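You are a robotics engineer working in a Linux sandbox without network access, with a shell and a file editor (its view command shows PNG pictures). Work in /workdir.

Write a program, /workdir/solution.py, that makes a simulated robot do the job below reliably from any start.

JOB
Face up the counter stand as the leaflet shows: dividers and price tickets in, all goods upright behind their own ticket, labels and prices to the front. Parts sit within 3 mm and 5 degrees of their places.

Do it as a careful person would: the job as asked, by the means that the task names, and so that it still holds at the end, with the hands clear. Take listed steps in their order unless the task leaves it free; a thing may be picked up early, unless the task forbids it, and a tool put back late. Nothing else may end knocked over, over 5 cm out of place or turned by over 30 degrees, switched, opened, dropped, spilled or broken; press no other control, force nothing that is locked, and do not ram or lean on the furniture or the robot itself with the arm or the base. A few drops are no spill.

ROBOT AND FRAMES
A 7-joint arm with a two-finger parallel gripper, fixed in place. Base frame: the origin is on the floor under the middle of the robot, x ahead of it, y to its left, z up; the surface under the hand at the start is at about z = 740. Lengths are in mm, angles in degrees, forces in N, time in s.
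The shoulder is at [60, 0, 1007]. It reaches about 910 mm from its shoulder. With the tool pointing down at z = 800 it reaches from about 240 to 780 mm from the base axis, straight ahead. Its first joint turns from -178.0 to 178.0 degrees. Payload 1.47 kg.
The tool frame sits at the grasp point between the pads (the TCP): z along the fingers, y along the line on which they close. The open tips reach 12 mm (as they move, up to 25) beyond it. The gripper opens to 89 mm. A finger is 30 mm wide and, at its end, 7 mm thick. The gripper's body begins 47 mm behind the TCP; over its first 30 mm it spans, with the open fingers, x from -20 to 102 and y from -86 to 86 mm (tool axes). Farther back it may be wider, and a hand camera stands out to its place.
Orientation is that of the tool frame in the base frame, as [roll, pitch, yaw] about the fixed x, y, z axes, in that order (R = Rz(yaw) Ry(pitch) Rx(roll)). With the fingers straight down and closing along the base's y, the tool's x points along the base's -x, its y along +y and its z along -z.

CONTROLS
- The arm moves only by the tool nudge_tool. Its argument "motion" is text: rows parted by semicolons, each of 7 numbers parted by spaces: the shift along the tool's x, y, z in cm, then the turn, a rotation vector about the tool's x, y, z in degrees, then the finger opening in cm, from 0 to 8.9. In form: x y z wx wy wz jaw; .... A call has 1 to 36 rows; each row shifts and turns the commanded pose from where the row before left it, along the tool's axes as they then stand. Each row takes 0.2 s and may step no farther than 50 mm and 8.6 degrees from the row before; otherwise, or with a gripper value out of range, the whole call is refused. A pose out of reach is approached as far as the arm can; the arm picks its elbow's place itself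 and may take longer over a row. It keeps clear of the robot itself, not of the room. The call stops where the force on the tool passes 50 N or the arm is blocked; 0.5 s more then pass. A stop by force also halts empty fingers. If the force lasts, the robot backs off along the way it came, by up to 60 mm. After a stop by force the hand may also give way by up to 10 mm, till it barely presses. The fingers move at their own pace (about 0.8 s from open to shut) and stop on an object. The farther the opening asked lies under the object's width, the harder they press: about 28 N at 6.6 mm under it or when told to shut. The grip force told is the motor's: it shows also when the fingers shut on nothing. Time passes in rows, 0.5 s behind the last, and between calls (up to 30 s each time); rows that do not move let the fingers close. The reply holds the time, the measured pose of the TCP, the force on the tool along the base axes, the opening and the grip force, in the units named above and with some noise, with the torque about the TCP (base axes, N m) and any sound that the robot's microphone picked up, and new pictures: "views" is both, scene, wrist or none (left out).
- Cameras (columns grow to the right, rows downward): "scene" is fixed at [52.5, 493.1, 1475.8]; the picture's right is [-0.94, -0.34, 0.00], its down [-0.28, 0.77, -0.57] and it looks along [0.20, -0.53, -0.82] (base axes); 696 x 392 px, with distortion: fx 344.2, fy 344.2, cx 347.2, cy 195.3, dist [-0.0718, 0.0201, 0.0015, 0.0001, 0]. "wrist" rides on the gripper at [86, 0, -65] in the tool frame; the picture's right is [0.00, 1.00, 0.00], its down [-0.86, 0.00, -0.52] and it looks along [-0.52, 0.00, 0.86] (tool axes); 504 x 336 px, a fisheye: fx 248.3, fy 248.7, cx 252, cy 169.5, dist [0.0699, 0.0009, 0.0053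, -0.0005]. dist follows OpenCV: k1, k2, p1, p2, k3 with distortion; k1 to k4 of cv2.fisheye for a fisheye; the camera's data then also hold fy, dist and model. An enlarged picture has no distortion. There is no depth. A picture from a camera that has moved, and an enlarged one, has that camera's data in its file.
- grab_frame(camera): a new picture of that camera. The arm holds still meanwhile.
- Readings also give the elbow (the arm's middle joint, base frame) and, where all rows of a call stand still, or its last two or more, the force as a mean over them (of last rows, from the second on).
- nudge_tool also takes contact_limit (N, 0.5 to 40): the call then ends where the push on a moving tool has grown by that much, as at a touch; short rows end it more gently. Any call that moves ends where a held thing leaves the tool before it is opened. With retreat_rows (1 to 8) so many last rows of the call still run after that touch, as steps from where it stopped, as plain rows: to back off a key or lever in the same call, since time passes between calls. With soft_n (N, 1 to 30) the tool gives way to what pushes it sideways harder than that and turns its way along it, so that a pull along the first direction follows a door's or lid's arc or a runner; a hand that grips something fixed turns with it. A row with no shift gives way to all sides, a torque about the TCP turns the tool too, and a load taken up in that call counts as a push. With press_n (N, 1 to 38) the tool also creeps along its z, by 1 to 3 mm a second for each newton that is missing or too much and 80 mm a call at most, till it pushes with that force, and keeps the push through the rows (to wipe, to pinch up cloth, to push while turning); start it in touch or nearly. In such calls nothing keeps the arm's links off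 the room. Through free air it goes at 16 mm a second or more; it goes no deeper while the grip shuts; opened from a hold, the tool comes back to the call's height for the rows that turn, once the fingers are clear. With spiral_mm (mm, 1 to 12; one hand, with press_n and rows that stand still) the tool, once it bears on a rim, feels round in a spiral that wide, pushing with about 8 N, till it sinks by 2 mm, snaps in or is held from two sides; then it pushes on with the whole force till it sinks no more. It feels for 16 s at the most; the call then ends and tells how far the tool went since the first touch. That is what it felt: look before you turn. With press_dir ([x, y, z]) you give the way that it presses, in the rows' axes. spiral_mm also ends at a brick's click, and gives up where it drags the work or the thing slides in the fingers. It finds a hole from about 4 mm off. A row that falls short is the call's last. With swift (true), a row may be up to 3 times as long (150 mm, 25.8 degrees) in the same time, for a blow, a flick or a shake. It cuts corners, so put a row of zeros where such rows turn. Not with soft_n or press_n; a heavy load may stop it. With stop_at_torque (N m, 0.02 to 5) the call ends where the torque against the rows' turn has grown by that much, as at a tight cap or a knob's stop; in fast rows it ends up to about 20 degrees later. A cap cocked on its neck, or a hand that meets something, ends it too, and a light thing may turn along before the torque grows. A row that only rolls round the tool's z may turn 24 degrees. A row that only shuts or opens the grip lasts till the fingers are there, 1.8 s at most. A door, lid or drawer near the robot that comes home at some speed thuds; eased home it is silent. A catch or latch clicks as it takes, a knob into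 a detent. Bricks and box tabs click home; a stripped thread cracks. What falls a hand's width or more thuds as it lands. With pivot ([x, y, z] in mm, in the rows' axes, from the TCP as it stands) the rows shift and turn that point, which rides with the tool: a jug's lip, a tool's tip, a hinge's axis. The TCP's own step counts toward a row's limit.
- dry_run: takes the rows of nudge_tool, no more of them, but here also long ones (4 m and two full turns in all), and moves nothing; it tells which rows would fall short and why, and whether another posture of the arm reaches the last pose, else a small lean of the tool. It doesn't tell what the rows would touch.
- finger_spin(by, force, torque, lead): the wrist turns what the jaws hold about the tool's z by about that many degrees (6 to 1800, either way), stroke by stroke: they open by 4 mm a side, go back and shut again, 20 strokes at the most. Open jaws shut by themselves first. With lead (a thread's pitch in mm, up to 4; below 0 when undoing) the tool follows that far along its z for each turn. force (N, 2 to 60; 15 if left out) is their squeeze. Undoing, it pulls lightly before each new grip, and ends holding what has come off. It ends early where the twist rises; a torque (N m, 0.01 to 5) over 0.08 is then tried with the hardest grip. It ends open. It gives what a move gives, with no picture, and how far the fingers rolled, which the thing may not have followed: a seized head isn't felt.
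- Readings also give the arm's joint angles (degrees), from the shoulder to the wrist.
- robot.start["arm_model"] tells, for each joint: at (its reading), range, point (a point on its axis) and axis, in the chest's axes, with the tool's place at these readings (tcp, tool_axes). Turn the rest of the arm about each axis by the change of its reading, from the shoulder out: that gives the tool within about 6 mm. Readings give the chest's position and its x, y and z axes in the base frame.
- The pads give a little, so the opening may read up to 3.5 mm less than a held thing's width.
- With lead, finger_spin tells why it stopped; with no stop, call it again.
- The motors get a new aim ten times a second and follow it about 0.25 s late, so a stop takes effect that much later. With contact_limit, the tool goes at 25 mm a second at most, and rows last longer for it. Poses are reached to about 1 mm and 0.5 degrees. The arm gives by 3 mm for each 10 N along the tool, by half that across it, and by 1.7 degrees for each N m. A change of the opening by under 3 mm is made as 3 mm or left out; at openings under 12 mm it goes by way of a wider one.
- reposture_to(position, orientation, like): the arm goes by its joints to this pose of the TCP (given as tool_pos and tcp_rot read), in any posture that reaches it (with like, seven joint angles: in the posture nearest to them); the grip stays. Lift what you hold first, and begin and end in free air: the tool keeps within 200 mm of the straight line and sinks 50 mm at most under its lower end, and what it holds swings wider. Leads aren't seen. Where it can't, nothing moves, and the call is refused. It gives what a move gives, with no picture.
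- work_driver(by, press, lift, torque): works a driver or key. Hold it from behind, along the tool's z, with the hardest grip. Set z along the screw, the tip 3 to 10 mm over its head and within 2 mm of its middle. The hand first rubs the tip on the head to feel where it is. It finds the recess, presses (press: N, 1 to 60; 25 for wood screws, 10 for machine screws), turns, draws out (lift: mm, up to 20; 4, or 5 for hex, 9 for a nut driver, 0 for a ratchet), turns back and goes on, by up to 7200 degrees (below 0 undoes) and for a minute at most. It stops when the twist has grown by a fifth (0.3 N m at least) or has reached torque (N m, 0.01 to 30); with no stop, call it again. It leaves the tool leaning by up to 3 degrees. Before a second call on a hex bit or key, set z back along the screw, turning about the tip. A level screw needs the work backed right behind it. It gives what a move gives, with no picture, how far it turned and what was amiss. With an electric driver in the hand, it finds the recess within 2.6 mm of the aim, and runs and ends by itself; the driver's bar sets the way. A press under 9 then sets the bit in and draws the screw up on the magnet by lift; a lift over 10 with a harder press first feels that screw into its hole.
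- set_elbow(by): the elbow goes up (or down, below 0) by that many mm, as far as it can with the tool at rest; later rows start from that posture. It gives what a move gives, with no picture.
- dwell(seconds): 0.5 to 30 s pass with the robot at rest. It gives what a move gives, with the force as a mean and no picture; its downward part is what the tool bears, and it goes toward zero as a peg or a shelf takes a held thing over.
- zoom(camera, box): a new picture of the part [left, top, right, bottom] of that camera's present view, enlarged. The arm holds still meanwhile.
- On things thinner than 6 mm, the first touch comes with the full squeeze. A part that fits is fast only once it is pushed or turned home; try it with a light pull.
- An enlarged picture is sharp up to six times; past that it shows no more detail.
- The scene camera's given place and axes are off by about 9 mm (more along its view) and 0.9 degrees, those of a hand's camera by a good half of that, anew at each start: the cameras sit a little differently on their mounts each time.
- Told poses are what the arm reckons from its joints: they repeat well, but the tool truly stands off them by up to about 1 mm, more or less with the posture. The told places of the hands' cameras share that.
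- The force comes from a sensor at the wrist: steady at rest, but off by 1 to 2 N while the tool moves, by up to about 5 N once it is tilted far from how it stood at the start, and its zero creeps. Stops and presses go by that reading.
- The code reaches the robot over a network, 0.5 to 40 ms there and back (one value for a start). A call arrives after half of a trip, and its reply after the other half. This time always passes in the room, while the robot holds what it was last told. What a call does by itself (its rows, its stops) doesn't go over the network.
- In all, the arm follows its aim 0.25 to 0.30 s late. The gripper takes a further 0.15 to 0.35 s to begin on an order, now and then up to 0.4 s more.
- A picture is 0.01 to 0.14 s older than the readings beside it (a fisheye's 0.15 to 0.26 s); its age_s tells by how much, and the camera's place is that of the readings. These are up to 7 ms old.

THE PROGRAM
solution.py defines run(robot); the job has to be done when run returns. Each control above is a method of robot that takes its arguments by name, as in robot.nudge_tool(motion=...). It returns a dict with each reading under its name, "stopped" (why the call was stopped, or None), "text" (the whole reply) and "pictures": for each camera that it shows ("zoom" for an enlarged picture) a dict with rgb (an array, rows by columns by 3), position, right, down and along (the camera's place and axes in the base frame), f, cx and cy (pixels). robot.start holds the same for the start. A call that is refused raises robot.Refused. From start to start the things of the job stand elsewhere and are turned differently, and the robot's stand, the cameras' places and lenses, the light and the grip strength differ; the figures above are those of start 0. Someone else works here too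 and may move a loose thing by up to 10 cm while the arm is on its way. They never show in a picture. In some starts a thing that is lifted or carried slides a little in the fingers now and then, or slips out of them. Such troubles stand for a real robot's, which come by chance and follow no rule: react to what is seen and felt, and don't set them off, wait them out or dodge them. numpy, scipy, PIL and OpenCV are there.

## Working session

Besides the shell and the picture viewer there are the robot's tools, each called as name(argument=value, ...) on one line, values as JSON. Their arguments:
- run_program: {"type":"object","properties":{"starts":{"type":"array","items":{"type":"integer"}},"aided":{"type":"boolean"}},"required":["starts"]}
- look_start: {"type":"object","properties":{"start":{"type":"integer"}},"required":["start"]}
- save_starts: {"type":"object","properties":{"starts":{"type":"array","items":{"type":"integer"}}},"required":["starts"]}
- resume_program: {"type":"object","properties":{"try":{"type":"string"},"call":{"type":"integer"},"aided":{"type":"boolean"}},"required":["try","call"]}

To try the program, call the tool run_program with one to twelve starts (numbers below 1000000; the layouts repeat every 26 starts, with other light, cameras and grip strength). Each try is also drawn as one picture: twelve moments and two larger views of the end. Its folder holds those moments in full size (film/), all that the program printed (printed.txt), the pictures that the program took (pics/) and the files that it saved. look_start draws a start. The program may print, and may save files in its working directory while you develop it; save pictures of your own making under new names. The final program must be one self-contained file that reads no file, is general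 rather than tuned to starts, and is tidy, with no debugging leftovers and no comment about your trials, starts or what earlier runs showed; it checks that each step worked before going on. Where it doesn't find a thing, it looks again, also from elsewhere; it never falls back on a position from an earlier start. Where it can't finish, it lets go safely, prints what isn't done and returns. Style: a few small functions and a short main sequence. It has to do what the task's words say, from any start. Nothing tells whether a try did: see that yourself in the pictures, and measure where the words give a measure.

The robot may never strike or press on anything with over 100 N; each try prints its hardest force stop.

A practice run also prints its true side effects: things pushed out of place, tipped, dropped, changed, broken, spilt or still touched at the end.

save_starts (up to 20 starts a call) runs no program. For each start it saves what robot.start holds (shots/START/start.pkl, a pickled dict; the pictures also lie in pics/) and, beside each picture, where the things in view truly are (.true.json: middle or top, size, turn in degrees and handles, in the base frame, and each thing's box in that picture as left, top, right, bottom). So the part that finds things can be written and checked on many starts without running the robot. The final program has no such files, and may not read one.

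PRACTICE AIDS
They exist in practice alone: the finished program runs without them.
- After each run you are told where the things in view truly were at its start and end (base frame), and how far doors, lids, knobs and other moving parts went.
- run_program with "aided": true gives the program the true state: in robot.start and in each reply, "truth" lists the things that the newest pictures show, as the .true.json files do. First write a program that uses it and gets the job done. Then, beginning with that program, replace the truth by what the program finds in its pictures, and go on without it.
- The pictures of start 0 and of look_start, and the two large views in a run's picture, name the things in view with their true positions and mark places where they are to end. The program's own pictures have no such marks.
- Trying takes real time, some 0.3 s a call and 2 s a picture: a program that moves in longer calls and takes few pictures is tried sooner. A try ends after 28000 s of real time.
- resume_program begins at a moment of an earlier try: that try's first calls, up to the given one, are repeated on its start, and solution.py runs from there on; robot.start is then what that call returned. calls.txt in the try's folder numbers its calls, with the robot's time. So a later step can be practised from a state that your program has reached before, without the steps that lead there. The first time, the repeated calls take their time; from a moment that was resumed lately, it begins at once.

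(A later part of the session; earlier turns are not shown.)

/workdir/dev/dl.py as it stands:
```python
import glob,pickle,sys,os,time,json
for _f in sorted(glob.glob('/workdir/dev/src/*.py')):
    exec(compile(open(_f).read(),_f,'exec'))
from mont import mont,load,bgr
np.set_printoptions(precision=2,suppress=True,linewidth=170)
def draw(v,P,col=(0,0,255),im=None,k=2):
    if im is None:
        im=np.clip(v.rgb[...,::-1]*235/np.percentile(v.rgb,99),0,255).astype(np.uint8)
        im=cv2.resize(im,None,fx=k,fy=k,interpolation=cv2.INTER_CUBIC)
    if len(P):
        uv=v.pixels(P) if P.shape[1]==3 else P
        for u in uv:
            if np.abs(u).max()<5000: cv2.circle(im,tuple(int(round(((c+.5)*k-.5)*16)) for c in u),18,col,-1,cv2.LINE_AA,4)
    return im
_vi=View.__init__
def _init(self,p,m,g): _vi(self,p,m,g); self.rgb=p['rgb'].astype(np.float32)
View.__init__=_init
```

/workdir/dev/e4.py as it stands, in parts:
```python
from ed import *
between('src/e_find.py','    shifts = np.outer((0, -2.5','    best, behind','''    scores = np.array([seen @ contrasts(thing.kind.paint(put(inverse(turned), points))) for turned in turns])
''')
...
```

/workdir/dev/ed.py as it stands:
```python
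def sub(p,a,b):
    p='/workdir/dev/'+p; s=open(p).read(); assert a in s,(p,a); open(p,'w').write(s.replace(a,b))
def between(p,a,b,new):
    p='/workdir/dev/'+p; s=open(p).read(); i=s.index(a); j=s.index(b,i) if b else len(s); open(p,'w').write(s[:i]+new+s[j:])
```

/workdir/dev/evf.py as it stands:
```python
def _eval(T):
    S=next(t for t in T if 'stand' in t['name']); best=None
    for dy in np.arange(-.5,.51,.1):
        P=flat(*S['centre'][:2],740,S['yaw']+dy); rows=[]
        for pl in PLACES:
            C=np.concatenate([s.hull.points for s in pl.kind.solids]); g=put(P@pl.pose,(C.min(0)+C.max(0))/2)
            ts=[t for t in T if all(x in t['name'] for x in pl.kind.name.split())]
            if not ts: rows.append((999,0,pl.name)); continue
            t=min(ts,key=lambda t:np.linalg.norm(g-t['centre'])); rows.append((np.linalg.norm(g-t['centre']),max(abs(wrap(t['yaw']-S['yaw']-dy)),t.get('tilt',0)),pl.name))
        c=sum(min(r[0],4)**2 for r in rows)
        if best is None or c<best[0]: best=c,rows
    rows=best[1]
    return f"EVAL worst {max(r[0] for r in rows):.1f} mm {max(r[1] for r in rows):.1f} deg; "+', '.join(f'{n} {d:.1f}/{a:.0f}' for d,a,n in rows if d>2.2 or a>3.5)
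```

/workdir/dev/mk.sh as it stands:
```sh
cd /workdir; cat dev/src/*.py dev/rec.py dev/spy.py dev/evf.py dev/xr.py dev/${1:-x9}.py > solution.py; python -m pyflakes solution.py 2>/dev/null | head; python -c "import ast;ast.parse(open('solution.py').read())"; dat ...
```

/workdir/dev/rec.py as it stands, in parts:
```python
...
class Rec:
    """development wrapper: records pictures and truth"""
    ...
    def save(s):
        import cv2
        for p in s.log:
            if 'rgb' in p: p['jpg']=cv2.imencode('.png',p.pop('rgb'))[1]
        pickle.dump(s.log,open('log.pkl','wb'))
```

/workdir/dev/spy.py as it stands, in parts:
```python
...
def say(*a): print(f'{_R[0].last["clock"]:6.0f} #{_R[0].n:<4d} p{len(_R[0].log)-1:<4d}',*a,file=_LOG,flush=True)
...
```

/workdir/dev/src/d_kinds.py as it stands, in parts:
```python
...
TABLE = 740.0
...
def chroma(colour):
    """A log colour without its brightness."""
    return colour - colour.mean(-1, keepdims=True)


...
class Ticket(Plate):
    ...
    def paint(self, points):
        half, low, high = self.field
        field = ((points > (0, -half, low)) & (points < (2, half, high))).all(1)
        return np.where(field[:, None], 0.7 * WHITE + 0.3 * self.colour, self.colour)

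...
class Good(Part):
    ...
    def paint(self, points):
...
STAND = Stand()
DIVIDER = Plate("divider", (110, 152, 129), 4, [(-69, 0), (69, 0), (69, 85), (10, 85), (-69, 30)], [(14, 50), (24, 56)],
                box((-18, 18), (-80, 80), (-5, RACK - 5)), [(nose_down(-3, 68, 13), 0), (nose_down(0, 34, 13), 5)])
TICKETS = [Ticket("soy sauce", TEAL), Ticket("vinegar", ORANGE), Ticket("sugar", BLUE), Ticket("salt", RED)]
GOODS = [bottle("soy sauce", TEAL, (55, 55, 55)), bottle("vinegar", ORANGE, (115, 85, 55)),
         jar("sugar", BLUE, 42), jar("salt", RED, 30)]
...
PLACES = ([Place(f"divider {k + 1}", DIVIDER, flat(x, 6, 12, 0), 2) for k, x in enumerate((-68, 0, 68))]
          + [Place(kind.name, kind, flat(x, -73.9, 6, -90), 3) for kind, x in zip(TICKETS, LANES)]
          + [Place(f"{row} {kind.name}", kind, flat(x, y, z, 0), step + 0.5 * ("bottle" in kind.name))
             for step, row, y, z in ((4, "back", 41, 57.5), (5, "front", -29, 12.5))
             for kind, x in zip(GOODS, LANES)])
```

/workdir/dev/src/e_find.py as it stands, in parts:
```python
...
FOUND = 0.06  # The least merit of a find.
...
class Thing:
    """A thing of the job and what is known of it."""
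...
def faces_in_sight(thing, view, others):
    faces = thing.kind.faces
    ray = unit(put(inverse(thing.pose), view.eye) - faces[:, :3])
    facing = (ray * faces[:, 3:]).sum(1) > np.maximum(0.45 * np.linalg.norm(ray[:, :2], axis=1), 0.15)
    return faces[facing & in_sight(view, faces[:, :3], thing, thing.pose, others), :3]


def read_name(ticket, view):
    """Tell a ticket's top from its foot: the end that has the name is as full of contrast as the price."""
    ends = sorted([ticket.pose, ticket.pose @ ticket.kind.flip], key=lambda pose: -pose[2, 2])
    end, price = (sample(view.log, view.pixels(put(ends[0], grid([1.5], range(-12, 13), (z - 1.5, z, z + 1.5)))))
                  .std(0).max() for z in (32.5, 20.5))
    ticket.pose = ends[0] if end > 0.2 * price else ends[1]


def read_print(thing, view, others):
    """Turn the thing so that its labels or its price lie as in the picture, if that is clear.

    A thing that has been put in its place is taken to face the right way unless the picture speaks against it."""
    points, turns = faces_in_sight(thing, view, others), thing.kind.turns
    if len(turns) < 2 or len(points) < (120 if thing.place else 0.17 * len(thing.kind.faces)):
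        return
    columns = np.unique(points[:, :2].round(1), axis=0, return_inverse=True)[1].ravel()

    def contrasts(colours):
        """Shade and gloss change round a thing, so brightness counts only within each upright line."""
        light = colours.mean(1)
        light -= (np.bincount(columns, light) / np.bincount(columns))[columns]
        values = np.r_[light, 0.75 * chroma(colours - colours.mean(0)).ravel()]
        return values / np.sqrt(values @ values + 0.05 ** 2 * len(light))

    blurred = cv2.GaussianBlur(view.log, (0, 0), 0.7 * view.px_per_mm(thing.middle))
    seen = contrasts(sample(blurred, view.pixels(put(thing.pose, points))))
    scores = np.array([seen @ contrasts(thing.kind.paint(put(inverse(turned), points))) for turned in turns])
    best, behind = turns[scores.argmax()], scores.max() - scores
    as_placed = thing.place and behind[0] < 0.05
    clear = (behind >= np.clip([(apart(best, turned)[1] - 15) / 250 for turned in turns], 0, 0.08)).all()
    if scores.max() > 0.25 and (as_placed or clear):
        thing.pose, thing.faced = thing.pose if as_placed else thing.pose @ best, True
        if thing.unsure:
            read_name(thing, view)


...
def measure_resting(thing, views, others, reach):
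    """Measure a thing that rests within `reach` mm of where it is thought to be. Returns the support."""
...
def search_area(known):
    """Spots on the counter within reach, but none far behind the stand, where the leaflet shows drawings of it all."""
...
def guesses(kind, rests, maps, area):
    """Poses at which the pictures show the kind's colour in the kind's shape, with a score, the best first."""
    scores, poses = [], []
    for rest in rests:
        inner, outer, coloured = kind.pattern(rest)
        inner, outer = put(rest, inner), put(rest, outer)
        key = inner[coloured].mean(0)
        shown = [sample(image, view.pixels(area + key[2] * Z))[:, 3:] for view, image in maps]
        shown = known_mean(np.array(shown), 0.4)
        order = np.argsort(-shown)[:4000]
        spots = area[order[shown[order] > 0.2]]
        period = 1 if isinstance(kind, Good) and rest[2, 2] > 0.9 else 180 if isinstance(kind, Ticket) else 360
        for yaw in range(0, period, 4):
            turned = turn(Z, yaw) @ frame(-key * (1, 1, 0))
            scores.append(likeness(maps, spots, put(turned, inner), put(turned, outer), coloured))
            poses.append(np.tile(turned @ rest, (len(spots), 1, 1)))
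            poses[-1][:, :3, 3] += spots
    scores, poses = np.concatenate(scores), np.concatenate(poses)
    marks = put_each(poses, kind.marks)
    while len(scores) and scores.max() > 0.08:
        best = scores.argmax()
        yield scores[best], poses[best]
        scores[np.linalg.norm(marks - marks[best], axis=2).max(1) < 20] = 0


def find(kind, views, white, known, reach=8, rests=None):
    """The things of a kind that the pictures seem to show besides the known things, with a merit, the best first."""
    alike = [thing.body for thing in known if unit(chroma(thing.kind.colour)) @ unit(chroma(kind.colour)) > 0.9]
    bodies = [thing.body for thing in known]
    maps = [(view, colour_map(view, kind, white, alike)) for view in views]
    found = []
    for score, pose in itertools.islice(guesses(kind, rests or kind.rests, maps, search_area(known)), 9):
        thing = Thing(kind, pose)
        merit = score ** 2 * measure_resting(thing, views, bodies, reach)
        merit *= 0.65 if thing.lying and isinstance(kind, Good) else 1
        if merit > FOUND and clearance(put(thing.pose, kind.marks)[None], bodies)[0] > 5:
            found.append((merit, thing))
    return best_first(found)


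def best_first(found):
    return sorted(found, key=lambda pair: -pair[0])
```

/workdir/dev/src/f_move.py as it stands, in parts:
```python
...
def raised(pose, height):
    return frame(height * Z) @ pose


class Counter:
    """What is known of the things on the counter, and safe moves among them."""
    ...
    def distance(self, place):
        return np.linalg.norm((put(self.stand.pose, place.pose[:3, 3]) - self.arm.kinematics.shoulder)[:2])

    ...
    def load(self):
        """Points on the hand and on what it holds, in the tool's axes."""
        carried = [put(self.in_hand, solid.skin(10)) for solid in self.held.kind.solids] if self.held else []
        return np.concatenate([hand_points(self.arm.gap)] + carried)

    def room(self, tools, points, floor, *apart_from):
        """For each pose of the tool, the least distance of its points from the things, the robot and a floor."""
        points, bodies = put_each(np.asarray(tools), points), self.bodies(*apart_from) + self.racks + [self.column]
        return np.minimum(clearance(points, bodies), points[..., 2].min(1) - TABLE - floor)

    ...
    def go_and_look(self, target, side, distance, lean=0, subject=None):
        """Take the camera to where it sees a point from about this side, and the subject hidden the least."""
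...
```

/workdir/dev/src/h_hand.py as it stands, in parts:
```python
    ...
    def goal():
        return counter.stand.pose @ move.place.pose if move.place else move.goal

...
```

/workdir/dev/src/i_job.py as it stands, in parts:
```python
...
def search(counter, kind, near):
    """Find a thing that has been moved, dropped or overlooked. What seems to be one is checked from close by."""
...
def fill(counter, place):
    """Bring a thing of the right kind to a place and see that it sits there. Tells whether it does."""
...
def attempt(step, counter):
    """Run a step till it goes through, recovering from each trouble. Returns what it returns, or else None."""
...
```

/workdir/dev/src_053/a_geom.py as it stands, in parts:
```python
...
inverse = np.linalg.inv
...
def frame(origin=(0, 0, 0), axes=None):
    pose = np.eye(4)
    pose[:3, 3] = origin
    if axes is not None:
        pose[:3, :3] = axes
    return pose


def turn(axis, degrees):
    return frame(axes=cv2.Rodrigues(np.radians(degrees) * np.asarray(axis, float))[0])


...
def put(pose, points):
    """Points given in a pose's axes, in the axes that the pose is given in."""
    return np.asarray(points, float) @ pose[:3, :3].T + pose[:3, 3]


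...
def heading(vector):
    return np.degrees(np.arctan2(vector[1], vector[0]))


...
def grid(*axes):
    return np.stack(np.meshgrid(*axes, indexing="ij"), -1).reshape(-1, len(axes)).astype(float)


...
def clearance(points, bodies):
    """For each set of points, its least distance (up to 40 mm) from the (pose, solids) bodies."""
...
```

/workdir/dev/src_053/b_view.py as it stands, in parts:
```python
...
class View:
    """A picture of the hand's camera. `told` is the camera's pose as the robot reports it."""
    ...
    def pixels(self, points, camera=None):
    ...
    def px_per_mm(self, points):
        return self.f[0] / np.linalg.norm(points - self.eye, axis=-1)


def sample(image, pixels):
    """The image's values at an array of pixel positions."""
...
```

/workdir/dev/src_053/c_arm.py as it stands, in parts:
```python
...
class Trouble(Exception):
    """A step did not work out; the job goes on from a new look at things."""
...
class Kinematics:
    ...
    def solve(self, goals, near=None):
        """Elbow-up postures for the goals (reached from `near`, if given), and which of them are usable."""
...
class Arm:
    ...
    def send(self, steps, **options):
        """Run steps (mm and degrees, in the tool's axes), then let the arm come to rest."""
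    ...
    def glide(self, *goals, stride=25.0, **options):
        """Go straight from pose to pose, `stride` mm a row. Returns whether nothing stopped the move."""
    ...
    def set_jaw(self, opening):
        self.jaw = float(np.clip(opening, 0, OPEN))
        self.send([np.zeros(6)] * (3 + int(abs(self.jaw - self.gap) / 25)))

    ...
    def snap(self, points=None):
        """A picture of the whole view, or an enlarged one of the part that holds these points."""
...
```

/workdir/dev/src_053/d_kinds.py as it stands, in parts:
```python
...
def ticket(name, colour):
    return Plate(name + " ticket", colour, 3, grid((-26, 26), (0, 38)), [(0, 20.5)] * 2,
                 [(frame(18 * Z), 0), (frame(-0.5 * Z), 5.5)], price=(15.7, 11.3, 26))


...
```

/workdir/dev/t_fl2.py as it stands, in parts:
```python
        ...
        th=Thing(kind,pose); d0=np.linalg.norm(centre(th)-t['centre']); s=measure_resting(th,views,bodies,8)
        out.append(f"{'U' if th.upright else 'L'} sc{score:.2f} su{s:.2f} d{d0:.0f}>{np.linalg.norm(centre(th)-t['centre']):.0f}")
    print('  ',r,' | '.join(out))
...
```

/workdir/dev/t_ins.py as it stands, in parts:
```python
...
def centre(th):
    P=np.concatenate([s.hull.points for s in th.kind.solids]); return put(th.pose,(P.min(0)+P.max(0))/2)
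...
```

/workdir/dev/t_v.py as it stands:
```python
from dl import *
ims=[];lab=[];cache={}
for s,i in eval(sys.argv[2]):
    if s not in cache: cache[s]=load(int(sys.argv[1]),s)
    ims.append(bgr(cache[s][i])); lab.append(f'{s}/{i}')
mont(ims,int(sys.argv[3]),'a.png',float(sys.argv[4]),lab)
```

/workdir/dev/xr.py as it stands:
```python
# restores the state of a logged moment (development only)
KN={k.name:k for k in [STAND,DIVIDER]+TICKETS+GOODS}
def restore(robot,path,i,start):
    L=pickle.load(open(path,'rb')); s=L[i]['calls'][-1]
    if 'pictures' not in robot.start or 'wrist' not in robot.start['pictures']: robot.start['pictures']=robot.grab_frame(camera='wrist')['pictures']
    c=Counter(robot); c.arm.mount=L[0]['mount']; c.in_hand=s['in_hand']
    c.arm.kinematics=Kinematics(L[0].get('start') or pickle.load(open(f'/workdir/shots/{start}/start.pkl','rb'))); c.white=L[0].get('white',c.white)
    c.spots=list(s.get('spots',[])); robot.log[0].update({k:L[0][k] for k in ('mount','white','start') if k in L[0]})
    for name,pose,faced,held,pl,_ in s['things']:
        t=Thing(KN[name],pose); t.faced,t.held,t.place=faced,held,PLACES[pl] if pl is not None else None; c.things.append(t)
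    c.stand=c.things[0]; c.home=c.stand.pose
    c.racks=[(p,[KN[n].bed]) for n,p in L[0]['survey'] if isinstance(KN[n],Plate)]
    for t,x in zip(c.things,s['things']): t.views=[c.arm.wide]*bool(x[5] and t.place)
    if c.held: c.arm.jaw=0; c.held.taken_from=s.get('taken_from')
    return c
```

View /workdir/dev/a.png

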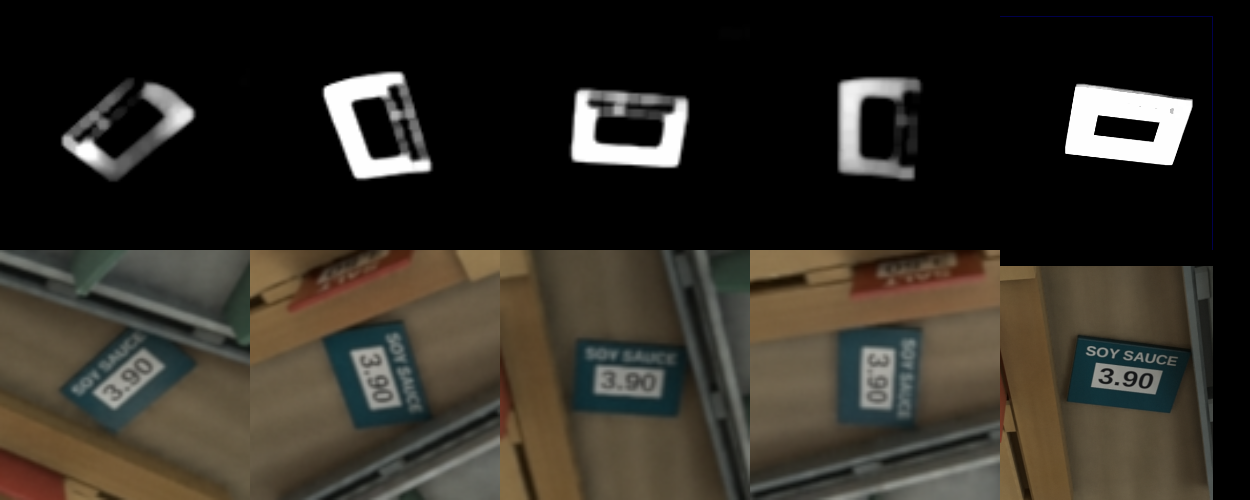

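```bash
cd /workdir/dev; export OMP_NUM_THREADS=1 OPENBLAS_NUM_THREADS=1; python - <<'E'
from ed import *
sub('src/e_find.py','''        key = inner[coloured].mean(0)
''','''        beside_price = 21 * Y * (isinstance(kind, Ticket) and rest[2, 2] < 0.9)
        key = inner[coloured].mean(0) + beside_price
''')
sub('t_fl2.py','''d{d0:.0f}>''','''{centre(th).round() if s==0 else ''} d{d0:.0f}>''')
E
timeout 550 python t_fl2.py
```

```text
['soy sauce bottle', 'soy sauce bottle'] [ 0.02  0.02 -0.04]
   [1, 2, 3] L sc0.40 su0.78  d4>0 | L sc0.29 su0.39  d21>19 | L sc0.28 su0.83  d7>0 | L sc0.27 su0.42  d348>350 | L sc0.26 su0.39  d329>330 | L sc0.24 su0.35  d3>5 | U sc0.24 su0.32  d31>30 | U sc0.24 su0.32  d304>300 | U sc0.24 su0.30  d31>29
   [8, 9, 10] U sc0.58 su0.00 [724. 220. 764.] d472>472 | U sc0.54 su0.00 [680. 100. 764.] d490>490 | U sc0.51 su0.00 [680. 232. 764.] d426>426 | L sc0.49 su0.00 [731.  29. 742.] d573>573 | U sc0.48 su0.00 [744. 212. 764.] d493>493 | L sc0.47 su0.00 [700.  56. 759.] d532>532 | U sc0.46 su0.00 [652.  76. 764.] d482>482 | L sc0.44 su0.91  d2>0 | U sc0.44 su0.00 [640. 100. 764.] d458>458
   [1] L sc0.34 su0.53  d21>21 | L sc0.34 su0.71  d2>0 | U sc0.26 su0.48  d26>24 | L sc0.25 su0.52  d3>3 | U sc0.24 su0.55  d27>27 | U sc0.24 su0.40  d44>43 | U sc0.24 su0.34  d40>39 | L sc0.24 su0.40  d23>23 | U sc0.23 su0.60  d48>43
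   [2] L sc0.57 su0.69  d4>0 | L sc0.57 su0.71  d22>21 | U sc0.50 su0.44  d30>30 | L sc0.40 su0.81  d7>1 | L sc0.38 su0.27  d22>22 | U sc0.38 su0.42  d40>41 | L sc0.37 su0.35  d2>6 | U sc0.37 su0.48  d31>32 | U sc0.35 su0.34  d52>51
   [8] L sc0.59 su0.71  d21>20 | L sc0.57 su1.00  d2>1 | U sc0.54 su0.00 [680. 100. 764.] d490>490 | L sc0.49 su0.00 [731.  29. 742.] d573>573 | L sc0.47 su0.00 [700.  56. 759.] d532>532 | U sc0.46 su0.00 [652.  76. 764.] d482>482 | U sc0.44 su0.82  d26>24 | U sc0.44 su0.00 [640. 100. 764.] d458>458 | U sc0.42 su0.00 [692.  84. 764.] d509>509
   [9] U sc0.58 su0.00 [724. 220. 764.] d472>472 | U sc0.51 su0.00 [680. 232. 764.] d426>426 | U sc0.48 su0.00 [744. 212. 764.] d493>493 | U sc0.42 su0.00 [704. 228. 764.] d450>450 | U sc0.41 su0.00 [656. 232. 764.] d404>404 | L sc0.40 su0.00 [761. 199. 742.] d513>513 | L sc0.40 su0.00 [817. 184. 742.] d571>571 | L sc0.40 su0.00 [777. 192. 759.] d531>531 | L sc0.38 su0.00 [746. 200. 742.] d499>499
   [4] L sc0.65 su0.67  d6>1 | L sc0.64 su0.56  d23>22 | U sc0.53 su0.44  d52>53 | L sc0.51 su0.24  d4>8 | L sc0.50 su0.22  d5>5 | L sc0.49 su0.19  d3>2 | L sc0.48 su0.25  d21>21 | U sc0.44 su0.30  d54>54 | U sc0.44 su0.18  d37>32
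   [4, 5] L sc0.71 su0.64  d2>1 | L sc0.58 su0.20  d6>7 | L sc0.52 su0.20  d25>24 | L sc0.50 su0.11  d5>4 | L sc0.50 su0.20  d3>10 | L sc0.45 su0.27  d23>21 | L sc0.40 su0.33  d9>9 | L sc0.38 su0.34  d19>20 | L sc0.36 su0.43  d27>29
   [11, 12] L sc0.45 su0.56  d3>1 | U sc0.38 su0.15  d29>28 | L sc0.36 su0.16  d5>5 | L sc0.34 su0.23  d31>31 | L sc0.33 su0.36  d2>9 | L sc0.33 su0.15  d6>5 | U sc0.33 su0.17  d48>46 | L sc0.32 su0.25  d27>30 | L sc0.32 su0.26  d33>34
```

```bash
cd /workdir/dev; python - <<'E'
from ed import *
between('src/e_find.py','''    found = []
    for score, pose in itertools.islice(guesses''','''def best_first''','''    tried = []
    for score, pose in itertools.islice(guesses(kind, rests or kind.rests, maps, search_area(known)), 25):
        thing = Thing(kind, pose)
        if support := measure_resting(thing, views, bodies, reach):
            tried.append((score ** 2 * support * (0.65 if thing.lying and isinstance(kind, Good) else 1), thing))
        if len(tried) == 7:
            break
    return best_first((merit, thing) for merit, thing in tried
                      if merit > FOUND and clearance(put(thing.pose, kind.marks)[None], bodies)[0] > 5)


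''')
E
sh mk.sh xg
```

```text
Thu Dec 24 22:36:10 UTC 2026
```

resume_program(try="051_start263", call=176, aided=true)

```text
start 263: the program ran to its end; ended at 378 s after 67 calls; force stops 0; side effects: none; picture: runs/055_start263/film.png
truly, at the start (base frame, mm): counter stand middle [317.0, 503.0, 802.0], turned -40.0 degrees; lane divider middle [94.0, 413.0, 787.0], turned 42.0 degrees; lane divider middle [121.0, 437.0, 787.0], turned 42.0 degrees; lane divider middle [148.0, 461.0, 787.0], turned 42.0 degrees; soy sauce price ticket middle [272.0, 314.0, 764.0], turned -48.0 degrees; small soy sauce bottle middle [-21.0, 615.0, 767.0], turned 45.0 degrees; small soy sauce bottle middle [491.0, 244.0, 819.0], turned 125.0 degrees; vinegar price ticket middle [178.0, 329.0, 764.0], turned -48.0 degrees; small vinegar bottle middle [46.0, 689.0, 819.0], turned -120.0 degrees; small vinegar bottle middle [417.0, 177.0, 767.0], turned -135.0 degrees; sugar price ticket middle [227.0, 274.0, 764.0], turned -48.0 degrees; small sugar jar middle [105.0, 630.0, 795.0], turned 15.0 degrees; small sugar jar middle [432.0, 303.0, 795.0], turned 175.0 degrees; salt price ticket middle [222.0, 369.0, 764.0], turned -48.0 degrees; small salt jar middle [-13.0, 749.0, 795.0], turned 85.0 degrees; small salt jar middle [551.0, 185.0, 795.0], turned -100.0 degrees
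truly, at the end (base frame, mm): counter stand middle [317.0, 503.0, 802.0], turned -40.0 degrees; lane divider middle [373.0, 464.0, 794.0], turned -40.0 degrees; lane divider middle [321.0, 507.0, 794.0], turned -40.0 degrees; lane divider middle [269.0, 551.0, 794.0], turned -40.0 degrees; soy sauce price ticket middle [191.0, 512.0, 765.0], turned -40.0 degrees; small soy sauce bottle middle [-21.0, 615.0, 767.0], turned 45.0 degrees; small soy sauce bottle middle [491.0, 244.0, 819.0], turned 125.0 degrees; vinegar price ticket middle [177.0, 329.0, 764.0], turned -48.0 degrees; small vinegar bottle middle [46.0, 689.0, 819.0], turned -120.0 degrees; small vinegar bottle middle [417.0, 177.0, 767.0], turned -135.0 degrees; sugar price ticket middle [227.0, 274.0, 764.0], turned -48.0 degrees; small sugar jar middle [105.0, 630.0, 795.0], turned 15.0 degrees; small sugar jar middle [432.0, 303.0, 795.0], turned 175.0 degrees; salt price ticket middle [222.0, 369.0, 764.0], turned -48.0 degrees; small salt jar middle [-13.0, 749.0, 795.0], turned 85.0 degrees; small salt jar middle [551.0, 185.0, 795.0], turned -100.0 degrees
True
```

```bash
cd /workdir; cut -c1-200 runs/055_start263/log.txt | head -70
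```

```text
   285 #3    p0    SOUND heard: thud
   310 #20   p4      measure soy sauce ticket True 1.00 1.00 1.00  err [ 0.5 -0.3 -1. ] yaw -179.5 tilt 0.0/0
   315 #24   p5      measure soy sauce ticket True 1.00 1.00 1.00 0.52 0.59 0.63 0.57 0.54 0.50 0.44  err [-0.4 -1.1  0. ] yaw -179.3 tilt 1.0/0
   315 #24   p5      measure soy sauce ticket True 0.87 0.87 0.87 0.68 0.63 0.60 0.42 0.54 0.67 0.54 faced err [-0.4 -1.1 -0. ] yaw 0.7 tilt 1.0/0
   315 #24   p5    SEARCHED soy sauce ticket [(array([191., 514., 765.]), np.True_)]
   318 #26   p6      measure soy sauce ticket True 0.93 1.00 1.00  err [-0.3 -1.  -0. ] yaw 0.5 tilt 1.0/0
   326 #31   p7      measure soy sauce ticket True 0.86 1.00 1.00 0.61 0.70 0.70 0.58 0.66 0.55 0.47  err [ 1.6 -0.4  0. ] yaw 0.6 tilt 5.3/0
   326 #31   p7      measure soy sauce ticket True 1.00 1.00 1.00 0.69 0.69 0.69 0.59 0.69 0.64 0.56 faced err [ 1.6 -0.5  0.1] yaw 0.6 tilt 5.3/0
   326 #31   p7    PLAN soy sauce ticket direct lean 0 side 90 tipz 21
   336 #38   p8      measure soy sauce ticket True 0.68 0.82 1.00 0.77 0.81 0.86 0.64 0.72 0.88 0.86 faced err [-0.1 -0.3 -0. ] yaw 0.4 tilt 0.1/0
   340 #40   p8      lower 0.0 off [ 0.5 -0.5  0.3] [ 0.1 -0.1 -0.1] F [0.6 0.4 0.4] 
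   342 #42   p9      held 0.76 gap 2.8 slid [-0.7  0.2 -0.1  0.1  0.2 -0.1] err [-0.4 -0.5 -0.1] yaw -0.4 tilt 0.4/1
   346 #45   p10     held 0.74 gap 2.8 slid [-0.8  0.3 -0.1  0.1  0.1 -0.2] err [-0.2 -0.5 -0.4] yaw -0.3 tilt 0.4/0
   348 #47   p11     held 0.74 gap 2.8 slid [-0.8  0.4 -0.1  0.2 -0.1  0. ] err [ 0.4 -0.5  0.2] yaw 0.4 tilt 0.2/0
   348 #47   p11     stand 0.94 err [-0.3  0.5  0.4] yaw -0.1 tilt 0.1/0
   356 #49   p11     lower 0.0 off [-0.5  0.2 -0.1] [ 0.1 -0.2  0. ] F [0.5 0.  0.3] 
   356 #50   p12     held 0.74 gap 2.8 slid [-0.8  0.2  0.3  0.6 -0.2 -0.1] err [-0.3 -0.1 -0.1] yaw 0.0 tilt 0.6/0
   356 #50   p12     stand 0.74 err [-0.2  0.7  0.4] yaw -0.3 tilt 0.1/0
   360 #52   p12     lower 0.0 off [-0.4  0.2 -0.3] [-0.   0.1  0.2] F [0.4 0.1 0.5] 
   374 #62   p13     stand 0.83 err [-0.6  1.   0.4] yaw -0.1 tilt 0.1/0
   374 #63   p14     measure soy sauce ticket True 1.00 1.00 1.00  err [-1.5 -1.  -0.8] yaw -0.1 tilt 0.1/0
   374 #63   p14     measure soy sauce ticket True 0.97 1.00 0.94 faced err [-1.7 -1.1 -0.8] yaw -0.1 tilt 0.3/0
   374 #63   p14   SITS soy sauce ticket True [-0.4 -0.8 -1.  -0.2  0.3 -0. ]
```

```bash
cd /workdir/dev; cat > xg.py <<'E'
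def run(robot):
    robot=Rec(robot); _R[0]=robot
    try:
        c=restore(robot,'/workdir/runs/051_start263/log.pkl',45,263)
        c.arm.send([]); kind=TICKETS[0]; place=[p for p in PLACES if p.kind is kind][0]
        c.things=[t for t in c.things if t.kind is not kind]
        search(c,kind,np.array([283,386,741.]))
        print(fill(c,place))
        c.go_and_look(c.stand.middle,heading(-c.stand.pose[:3,1]),330); c.arm.snap()
    except Exception: print(traceback.format_exc()[-900:])
    robot.save()
E
sh mk.sh xg; sed -n 192,198p ../runs/051_start263/calls.txt | cut -c1-100
```

```text
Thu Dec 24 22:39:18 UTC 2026
192 305.4 s nudge_tool
193 305.4 s zoom
194 309.6 s reposture_to
195 310.6 s nudge_tool
196 310.6 s zoom
197 312.6 s reposture_to
198 314.3 s reposture_to
```

resume_program(try="051_start263", call=195, aided=true)

```text
start 263: the program ran to its end; ended at 572 s after 180 calls; force stops 0; side effects: none; picture: runs/056_start263/film.png
truly, at the start (base frame, mm): counter stand middle [317.0, 503.0, 802.0], turned -40.0 degrees; lane divider middle [94.0, 413.0, 787.0], turned 42.0 degrees; lane divider middle [121.0, 437.0, 787.0], turned 42.0 degrees; lane divider middle [148.0, 461.0, 787.0], turned 42.0 degrees; soy sauce price ticket middle [272.0, 314.0, 764.0], turned -48.0 degrees; small soy sauce bottle middle [-21.0, 615.0, 767.0], turned 45.0 degrees; small soy sauce bottle middle [491.0, 244.0, 819.0], turned 125.0 degrees; vinegar price ticket middle [178.0, 329.0, 764.0], turned -48.0 degrees; small vinegar bottle middle [46.0, 689.0, 819.0], turned -120.0 degrees; small vinegar bottle middle [417.0, 177.0, 767.0], turned -135.0 degrees; sugar price ticket middle [227.0, 274.0, 764.0], turned -48.0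 degrees; small sugar jar middle [105.0, 630.0, 795.0], turned 15.0 degrees; small sugar jar middle [432.0, 303.0, 795.0], turned 175.0 degrees; salt price ticket middle [222.0, 369.0, 764.0], turned -48.0 degrees; small salt jar middle [-13.0, 749.0, 795.0], turned 85.0 degrees; small salt jar middle [551.0, 185.0, 795.0], turned -100.0 degrees
truly, at the end (base frame, mm): counter stand middle [317.0, 503.0, 802.0], turned -40.0 degrees; lane divider middle [373.0, 464.0, 794.0], turned -40.0 degrees; lane divider middle [321.0, 507.0, 794.0], turned -40.0 degrees; lane divider middle [269.0, 551.0, 794.0], turned -40.0 degrees; soy sauce price ticket middle [192.0, 512.0, 765.0], turned -40.0 degrees; small soy sauce bottle middle [-21.0, 615.0, 767.0], turned 45.0 degrees; small soy sauce bottle middle [491.0, 244.0, 819.0], turned 125.0 degrees; vinegar price ticket middle [177.0, 329.0, 764.0], turned -48.0 degrees; small vinegar bottle middle [46.0, 689.0, 819.0], turned -120.0 degrees; small vinegar bottle middle [417.0, 177.0, 767.0], turned -135.0 degrees; sugar price ticket middle [227.0, 274.0, 764.0], turned -48.0 degrees; small sugar jar middle [105.0, 630.0, 795.0], turned 15.0 degrees; small sugar jar middle [432.0, 303.0, 795.0], turned 175.0 degrees; salt price ticket middle [222.0, 369.0, 764.0], turned -48.0 degrees; small salt jar middle [-13.0, 749.0, 795.0], turned 85.0 degrees; small salt jar middle [551.0, 185.0, 795.0], turned -100.0 degrees
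soy sauce ticket: the soy sauce ticket is not where it was
soy sauce ticket: no soy sauce ticket was found
False
```

```bash
cd /workdir; cut -c1-200 runs/056_start263/log.txt | head -90
```

```text
   337 #19   p4      measure soy sauce ticket True 0.34 1.00 1.00  err [-1.5 -0.8 -1.1] yaw -0.9 tilt 17.8/163
   343 #23   p5      measure soy sauce ticket True 0.93 0.90 0.90 0.65 0.65 0.67 0.59 0.59 0.59 0.44  err [-1.6 -0.9 -1.2] yaw -1.0 tilt 17.8/163
   343 #23   p5      measure soy sauce ticket True 0.89 0.98 0.96 0.56 0.55 0.57 faced err [-1.7 -0.9 -1.3] yaw 178.9 tilt 162.2/163
   343 #23   p5    SEARCHED soy sauce ticket [(array([255., 456., 771.]), np.False_)]
   353 #29   p6      measure soy sauce ticket True 0.75 0.64 0.70  err [ 0.7  0.4 -1.3] yaw 179.1 tilt 162.2/163
   359 #33   p7      measure soy sauce ticket True 0.65 0.77 0.80 0.50 0.58 0.62  err [-0.2 -0.4  0.1] yaw 179.2 tilt 162.9/163
   359 #33   p7      measure soy sauce ticket True 0.53 0.64 0.63 0.57 0.58 0.60 0.43 0.40 0.49 0.32 faced err [-0.2 -0.3  0.1] yaw -0.8 tilt 17.1/163
   359 #33   p7    PLAN soy sauce ticket direct lean 10 side 90 tipz 23
   368 #38   p8      measure soy sauce ticket True 0.95 0.98 0.96 0.45 0.57 0.58 0.40 0.49 0.50 0.45 faced err [ 0.4 -0.2 -0.3] yaw -0.3 tilt 17.2/163
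   372 #40   p8      lower 0.0 off [ 0.2 -0.2  0.6] [0.1 0.  0.2] F [0.5 0.8 0.9] 
   374 #42   p9      held 0.84 gap 2.8 slid [-1.4 -0.   0.  -0.   0.   0. ] err [ 0.4 -1.4 -0.3] yaw -0.5 tilt 17.2/163
   378 #45   p10     held 0.63 gap 2.8 slid [-1.3  0.  -0.5 -0.3 -1.2  0.2] err [ 0.6 -1.1  0.7] yaw -0.5 tilt 18.4/163
   388 #51   p11     held 0.63 gap 2.8 slid [-1.6  0.5  0.   0.2 -0.4 -0. ] err [ 0.3 -1.  -0.6] yaw 0.2 tilt 0.9/179
   388 #51   p11     stand 0.97 err [-0.2  0.6  0.4] yaw -0.1 tilt 0.1/0
   396 #53   p11     lower 0.0 off [-0.6 -0.3 -0.4] [-0.2 -0.  -0.2] F [0.2 0.3 0.1] 
   396 #54   p12     held 0.64 gap 2.8 slid [-1.6  0.5  0.5  0.2 -0.3  0. ] err [ 0.1 -0.8 -0.8] yaw 0.0 tilt 0.3/180
   396 #54   p12     stand 0.73 err [-0.1  0.5  0.4] yaw -0.2 tilt 0.1/0
   399 #56   p12     lower 0.0 off [0.  0.1 0.2] [0.5 0.2 0.1] F [0.1 0.5 0. ] 
   413 #65   p13     stand 0.82 err [-0.4  0.8  0.4] yaw -0.1 tilt 0.1/0
   413 #66   p14     measure soy sauce ticket True 1.00 1.00 1.00  err [-0.8 -0.6 -0.3] yaw -0.0 tilt 0.3/180
   415 #68   p15     stand 0.80 err [-0.3  0.9  0.4] yaw -0.0 tilt 0.1/0
   415 #69   p16     measure soy sauce ticket True 1.00 1.00 1.00 1.00 1.00 1.00  err [-1.4 -0.5 -0.7] yaw 0.0 tilt 0.2/180
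   421 #74   p17     stand 0.74 err [-0.4  0.7  0.4] yaw 0.0 tilt 0.1/0
   421 #75   p18     measure soy sauce ticket True 0.62 0.67 0.75 0.86 0.86 0.84  err [-1.2 -0.5 -0.5] yaw 0.1 tilt 0.5/180
   426 #80   p19     stand 0.80 err [-0.3  0.8  0.4] yaw -0.1 tilt 0.1/0
   426 #81   p20     measure soy sauce ticket True 1.00 1.00 1.00 0.80 0.83 0.84  err [-1.6 -0.3 -0.9] yaw -0.1 tilt 0.8/180
   426 #81   p20   !! inspect the soy sauce ticket is not where it was 1.00 1.00 1.00 0.80 0.83 0.84
   455 #99   p24     measure soy sauce ticket True 0.81 1.00 1.00  err [ 0.7  0.4 -1. ] yaw -179.4 tilt 2.9/180
   461 #103  p25     measure soy sauce ticket True 0.82 0.83 0.82 0.75 0.71 0.73 0.78 0.79 0.62 0.60  err [-3.4 -0.1  0.3] yaw -179.6 tilt 7.6/180
   469 #108  p26     measure soy sauce ticket True 0.61 0.77 0.86 0.59 0.65 0.70 0.64 0.65 0.67 0.65  err [-2.4 -0.1  0.1] yaw -179.8 tilt 4.6/180
   475 #112  p27     measure soy sauce ticket True 0.61 0.76 0.79 0.59 0.62 0.64 0.40 0.59 0.62 0.54  err [-2.3  0.1 -0. ] yaw -179.5 tilt 4.6/180
   475 #112  p27   !! inspect the soy sauce ticket is not where it was 0.61 0.76 0.79 0.59 0.62 0.64 0.40 0.59 0.62 0.54
   519 #144  p36     measure soy sauce ticket False 0.18 0.17 0.17  err [-48.7 495.8  -1. ] yaw -171.4 tilt 0.0/180
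   526 #149  p37     measure soy sauce ticket False 0.07 0.10 0.11  err [-48.7 495.8  -1. ] yaw -171.4 tilt 0.0/180
   526 #149  p37   !! inspect the soy sauce ticket is not where it was 0.07 0.10 0.11
   532 #153  p38     measure soy sauce ticket False 0.13 0.10 0.09  err [-50.  522.9  -1. ] yaw 156.7 tilt 0.0/180
   538 #157  p39     measure soy sauce ticket False 0.17 0.07 0.11  err [-50.  522.9  -1. ] yaw 156.7 tilt 0.0/180
   538 #157  p39   !! inspect the soy sauce ticket is not where it was 0.17 0.07 0.11
   544 #161  p40     measure soy sauce ticket False 0.00 0.00 0.00  err [-49.6 543.2 -22.9] yaw -141.2 tilt 90.0/180
   550 #165  p41     measure soy sauce ticket False 0.08 0.09 0.06  err [-49.6 543.2 -22.9] yaw -141.2 tilt 90.0/180
   550 #165  p41   !! inspect the soy sauce ticket is not where it was 0.08 0.09 0.06
   555 #169  p42     measure soy sauce ticket False 0.09 0.15 0.10  err [-51.4 425.   -1. ] yaw -174.9 tilt 0.0/180
   562 #174  p43     measure soy sauce ticket False 0.08 0.03 0.04  err [-51.4 425.   -1. ] yaw -174.9 tilt 0.0/180
   562 #174  p43   !! inspect the soy sauce ticket is not where it was 0.08 0.03 0.04
   562 #174  p43   !! search no soy sauce ticket was found 0.08 0.03 0.04
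```

```bash
cd /workdir/dev; python t_v.py 56 "[(263,i) for i in (4,5,6,7,8,14)]" 3 0.8
```

```text
(no output)
```

View /workdir/dev/a.png

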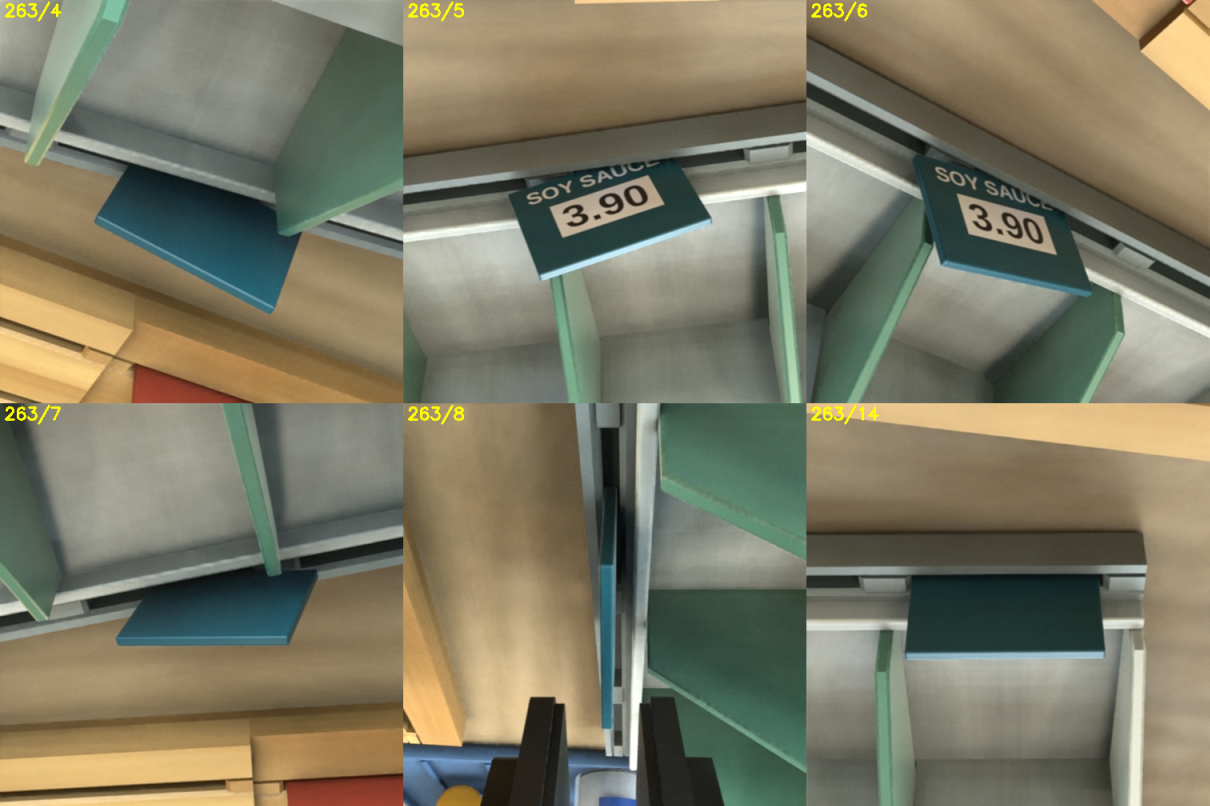

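```bash
cd /workdir/dev; export OMP_NUM_THREADS=1 OPENBLAS_NUM_THREADS=1; cat > t_rq.py <<'E'
from dl import *
import re
KN={k.name:k for k in [STAND,DIVIDER]+TICKETS+GOODS}
def sc(thing,view,others):
    points, turns = faces_in_sight(thing, view, others), thing.kind.turns
    if len(points) < (120 if thing.place else 0.17 * len(thing.kind.faces)): return None
    columns = np.unique(points[:, :2].round(1), axis=0, return_inverse=True)[1].ravel()
    def contrasts(colours):
        light = colours.mean(1)
        light -= (np.bincount(columns, light) / np.bincount(columns))[columns]
        values = np.r_[light, 0.75 * chroma(colours - colours.mean(0)).ravel()]
        return values / np.sqrt(values @ values + 0.05 ** 2 * len(light)), np.sqrt(values@values/len(light))
    blurred = cv2.GaussianBlur(view.log, (0, 0), 0.7 * view.px_per_mm(thing.middle))
    seen,amp = contrasts(sample(blurred, view.pixels(put(thing.pose, points))))
    s=max(seen @ contrasts(thing.kind.paint(put(inverse(turned), points)))[0] for turned in turns)
    side=np.sign(put(inverse(thing.pose),view.eye)[0])
    mid=sample(view.log, view.pixels(put(thing.pose, grid([1.5*side], range(-12, 13), (17.5,19,20.5))))).std(0).max()
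    return s,amp,mid
rows=[]
for d in sorted(glob.glob('/workdir/runs/05[01356]_start*')):
    run,s=re.findall(r'(\d+)_start(\d+)',d)[0]
    L=load(int(run),int(s))
    for i,p in enumerate(L):
        cs=[c for c in p.get('calls',[]) if c['name']=='measure' and c['args'][2]==8]
        fs=[f for f in p.get('fits',[]) if 'ticket' in f[0] and not f[2]]
        if not cs or not fs: continue
        c=cs[0]; k=c['args'][0][1]; x=c['things'][k]
        if 'ticket' not in x[0]: continue
        th=Thing(KN[x[0]],fs[0][1]); th.place=PLACES[x[4]] if x[4] is not None else None
        T=[t for t in p['truth'] or [] if all(w in t['name'] for w in x[0].split())]
        if not T or np.linalg.norm(th.middle-T[0]['centre'])>6: continue
        v=View(p,L[0]['mount'],round(p['gap'])); r=sc(th,v,[(y[1],KN[y[0]].solids) for j,y in enumerate(c['things']) if j!=k])
        if r: rows.append((*r,run,s,i,x[0][:5],bool(th.place),T[0]['tilt']))
rows.sort(key=lambda r:r[2])
pickle.dump(rows,open('rq.pkl','wb'))
blank=[r for r in rows if r[2]<0.1]; pr=[r for r in rows if r[2]>=0.1]
print(len(blank),len(pr)); f=lambda r:' '.join(f'{x:.2f}' if isinstance(x,(float,np.floating)) else str(x) for x in r)
print('blank top'); [print(f(r)) for r in sorted(blank)[-10:]]; print('blank mid max',[round(float(r[2]),3) for r in blank[-6:]])
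print('print low'); [print(f(r)) for r in sorted(pr)[:10]]; print('print mid min',[f(r) for r in pr[:6]])
E
timeout 550 python t_rq.py
```

```text
97 288
blank top
0.00 0.07 0.08 051 267 65 vineg False 0
0.00 0.08 0.05 050 18 64 salt  False 0
0.00 0.06 0.03 053 213 78 vineg False 12
0.00 0.07 0.03 050 0 54 sugar False 0
0.00 0.07 0.03 051 262 295 vineg False 12
0.00 0.06 0.04 051 262 239 vineg False 12
0.00 0.07 0.03 051 268 55 sugar False 0
0.00 0.07 0.02 053 263 87 vineg False 0
0.00 0.06 0.02 053 213 99 sugar False 12
0.46 0.23 0.07 056 263 7 soy s False 163
blank mid max [0.076, 0.077, 0.078, 0.082, 0.083, 0.096]
print low
-0.00 0.08 0.12 051 261 47 vineg False 0
-0.00 0.22 0.11 055 263 4 soy s False 0
-0.00 0.32 0.40 053 213 90 sugar False 12
0.00 0.32 0.51 053 213 71 vineg False 12
0.00 0.26 0.32 051 262 75 vineg False 12
0.00 0.22 0.29 053 260 53 soy s False 12
0.00 0.31 0.65 051 262 238 vineg False 12
0.01 0.31 0.52 053 213 73 vineg False 12
0.06 0.28 0.38 056 263 26 soy s False 180
0.18 0.31 0.48 051 262 73 vineg False 12
print mid min ['-0.00 0.22 0.11 055 263 4 soy s False 0', '-0.00 0.08 0.12 051 261 47 vineg False 0', '0.34 0.22 0.14 051 262 255 vineg False 12', '0.31 0.22 0.22 051 262 256 vineg False 12', '0.00 0.22 0.29 053 260 53 soy s False 12', '0.00 0.26 0.32 051 262 75 vineg False 12']
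```

```bash
cd /workdir/dev; python - <<'E'
from ed import *
between('src/e_find.py','def read_name','def read_print','''def read_name(ticket, pose, view):
    """Make sure that a ticket at this pose shows its price, and tell its top from its foot by the name's contrast."""
    ends = sorted([pose, pose @ ticket.kind.flip], key=lambda end: -end[2, 2])
    name, price = (sample(view.log, view.pixels(put(ends[0], grid([1.5], range(-12, 13), (z - 1.5, z, z + 1.5)))))
                   .std(0).max() for z in (32.5, 20.5))
    if price > 0.2:
        ticket.pose, ticket.faced = ends[0] if name > 0.2 * price else ends[1], True


''')
sub('src/e_find.py','''    if scores.max() > 0.25 and (as_placed or clear):
        thing.pose, thing.faced = thing.pose if as_placed else thing.pose @ best, True
        if thing.unsure:
            read_name(thing, view)
''','''    if scores.max() > 0.25 and clear and thing.unsure:
        read_name(thing, thing.pose @ best, view)
    elif scores.max() > 0.25 and (as_placed or clear):
        thing.pose, thing.faced = thing.pose if as_placed else thing.pose @ best, True
''')
E
cat > xh.py <<'E'
# injection: tickets are let go aslant on their way, so that they land flat
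_travel=Counter.travel; _seen=set(); _rng=[None]; _keep=[]
def _dropping(c,goal):
    th=c.held; arm=c.arm
    if _rng[0] is None and th: _rng[0]=np.random.default_rng(int(abs(c.stand.pose[0,3])*1000))
    if th and isinstance(th.kind,Ticket) and id(th) not in _seen and not th.disturbed and len(_seen)<3:
        rng=_rng[0]; _seen.add(id(th)); _keep.append(th)
        for _ in range(200):
            f=rng.uniform(0.1,1.1); xy=(arm.pose[:2,3]*(1-f)+goal[:2,3]*f)+rng.normal(0,15,2)
            g=frame(np.r_[xy,TABLE+rng.uniform(60,100)],arm.pose[:3,:3])@turn(Z,rng.uniform(-25,25))@turn(X,rng.choice([-28,28]))
            if c.room([g,raised(g,40)],c.load(),5).min()>6 and arm.kinematics.solve(g)[1][0]: break
        _travel(c,raised(g,40)); arm.glide(g,stride=12); arm.set_jaw(arm.gap+12); arm.send([np.zeros(6)]*3); arm.set_jaw(0)
        say('!! DROP',th.kind.name); th.taken_from=(frame((100,0,0))@th.taken_from[0],None); raise Trouble('dropped '+th.kind.name)
    _travel(c,goal)
Counter.travel=_dropping
def run(robot):
    counter=Counter(robot); attempt(survey,counter); undone=[p for p in PLACES if isinstance(p.kind,Plate)]
    undone=[p for p in sorted(undone, key=lambda place: (place.rank, -counter.distance(place))) if not fill(counter,p)]
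    print('undone',[p.name for p in undone]); counter.go_and_look(counter.stand.middle,heading(-counter.stand.pose[:3,1]),330); counter.arm.snap()
_run=run
def run(robot):
    robot=Rec(robot); _R[0]=robot
    try: _run(robot)
    except Exception: print(traceback.format_exc()[-700:])
    robot.save()
E
sh mk.sh xh
```

```text
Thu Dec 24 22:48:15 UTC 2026
```

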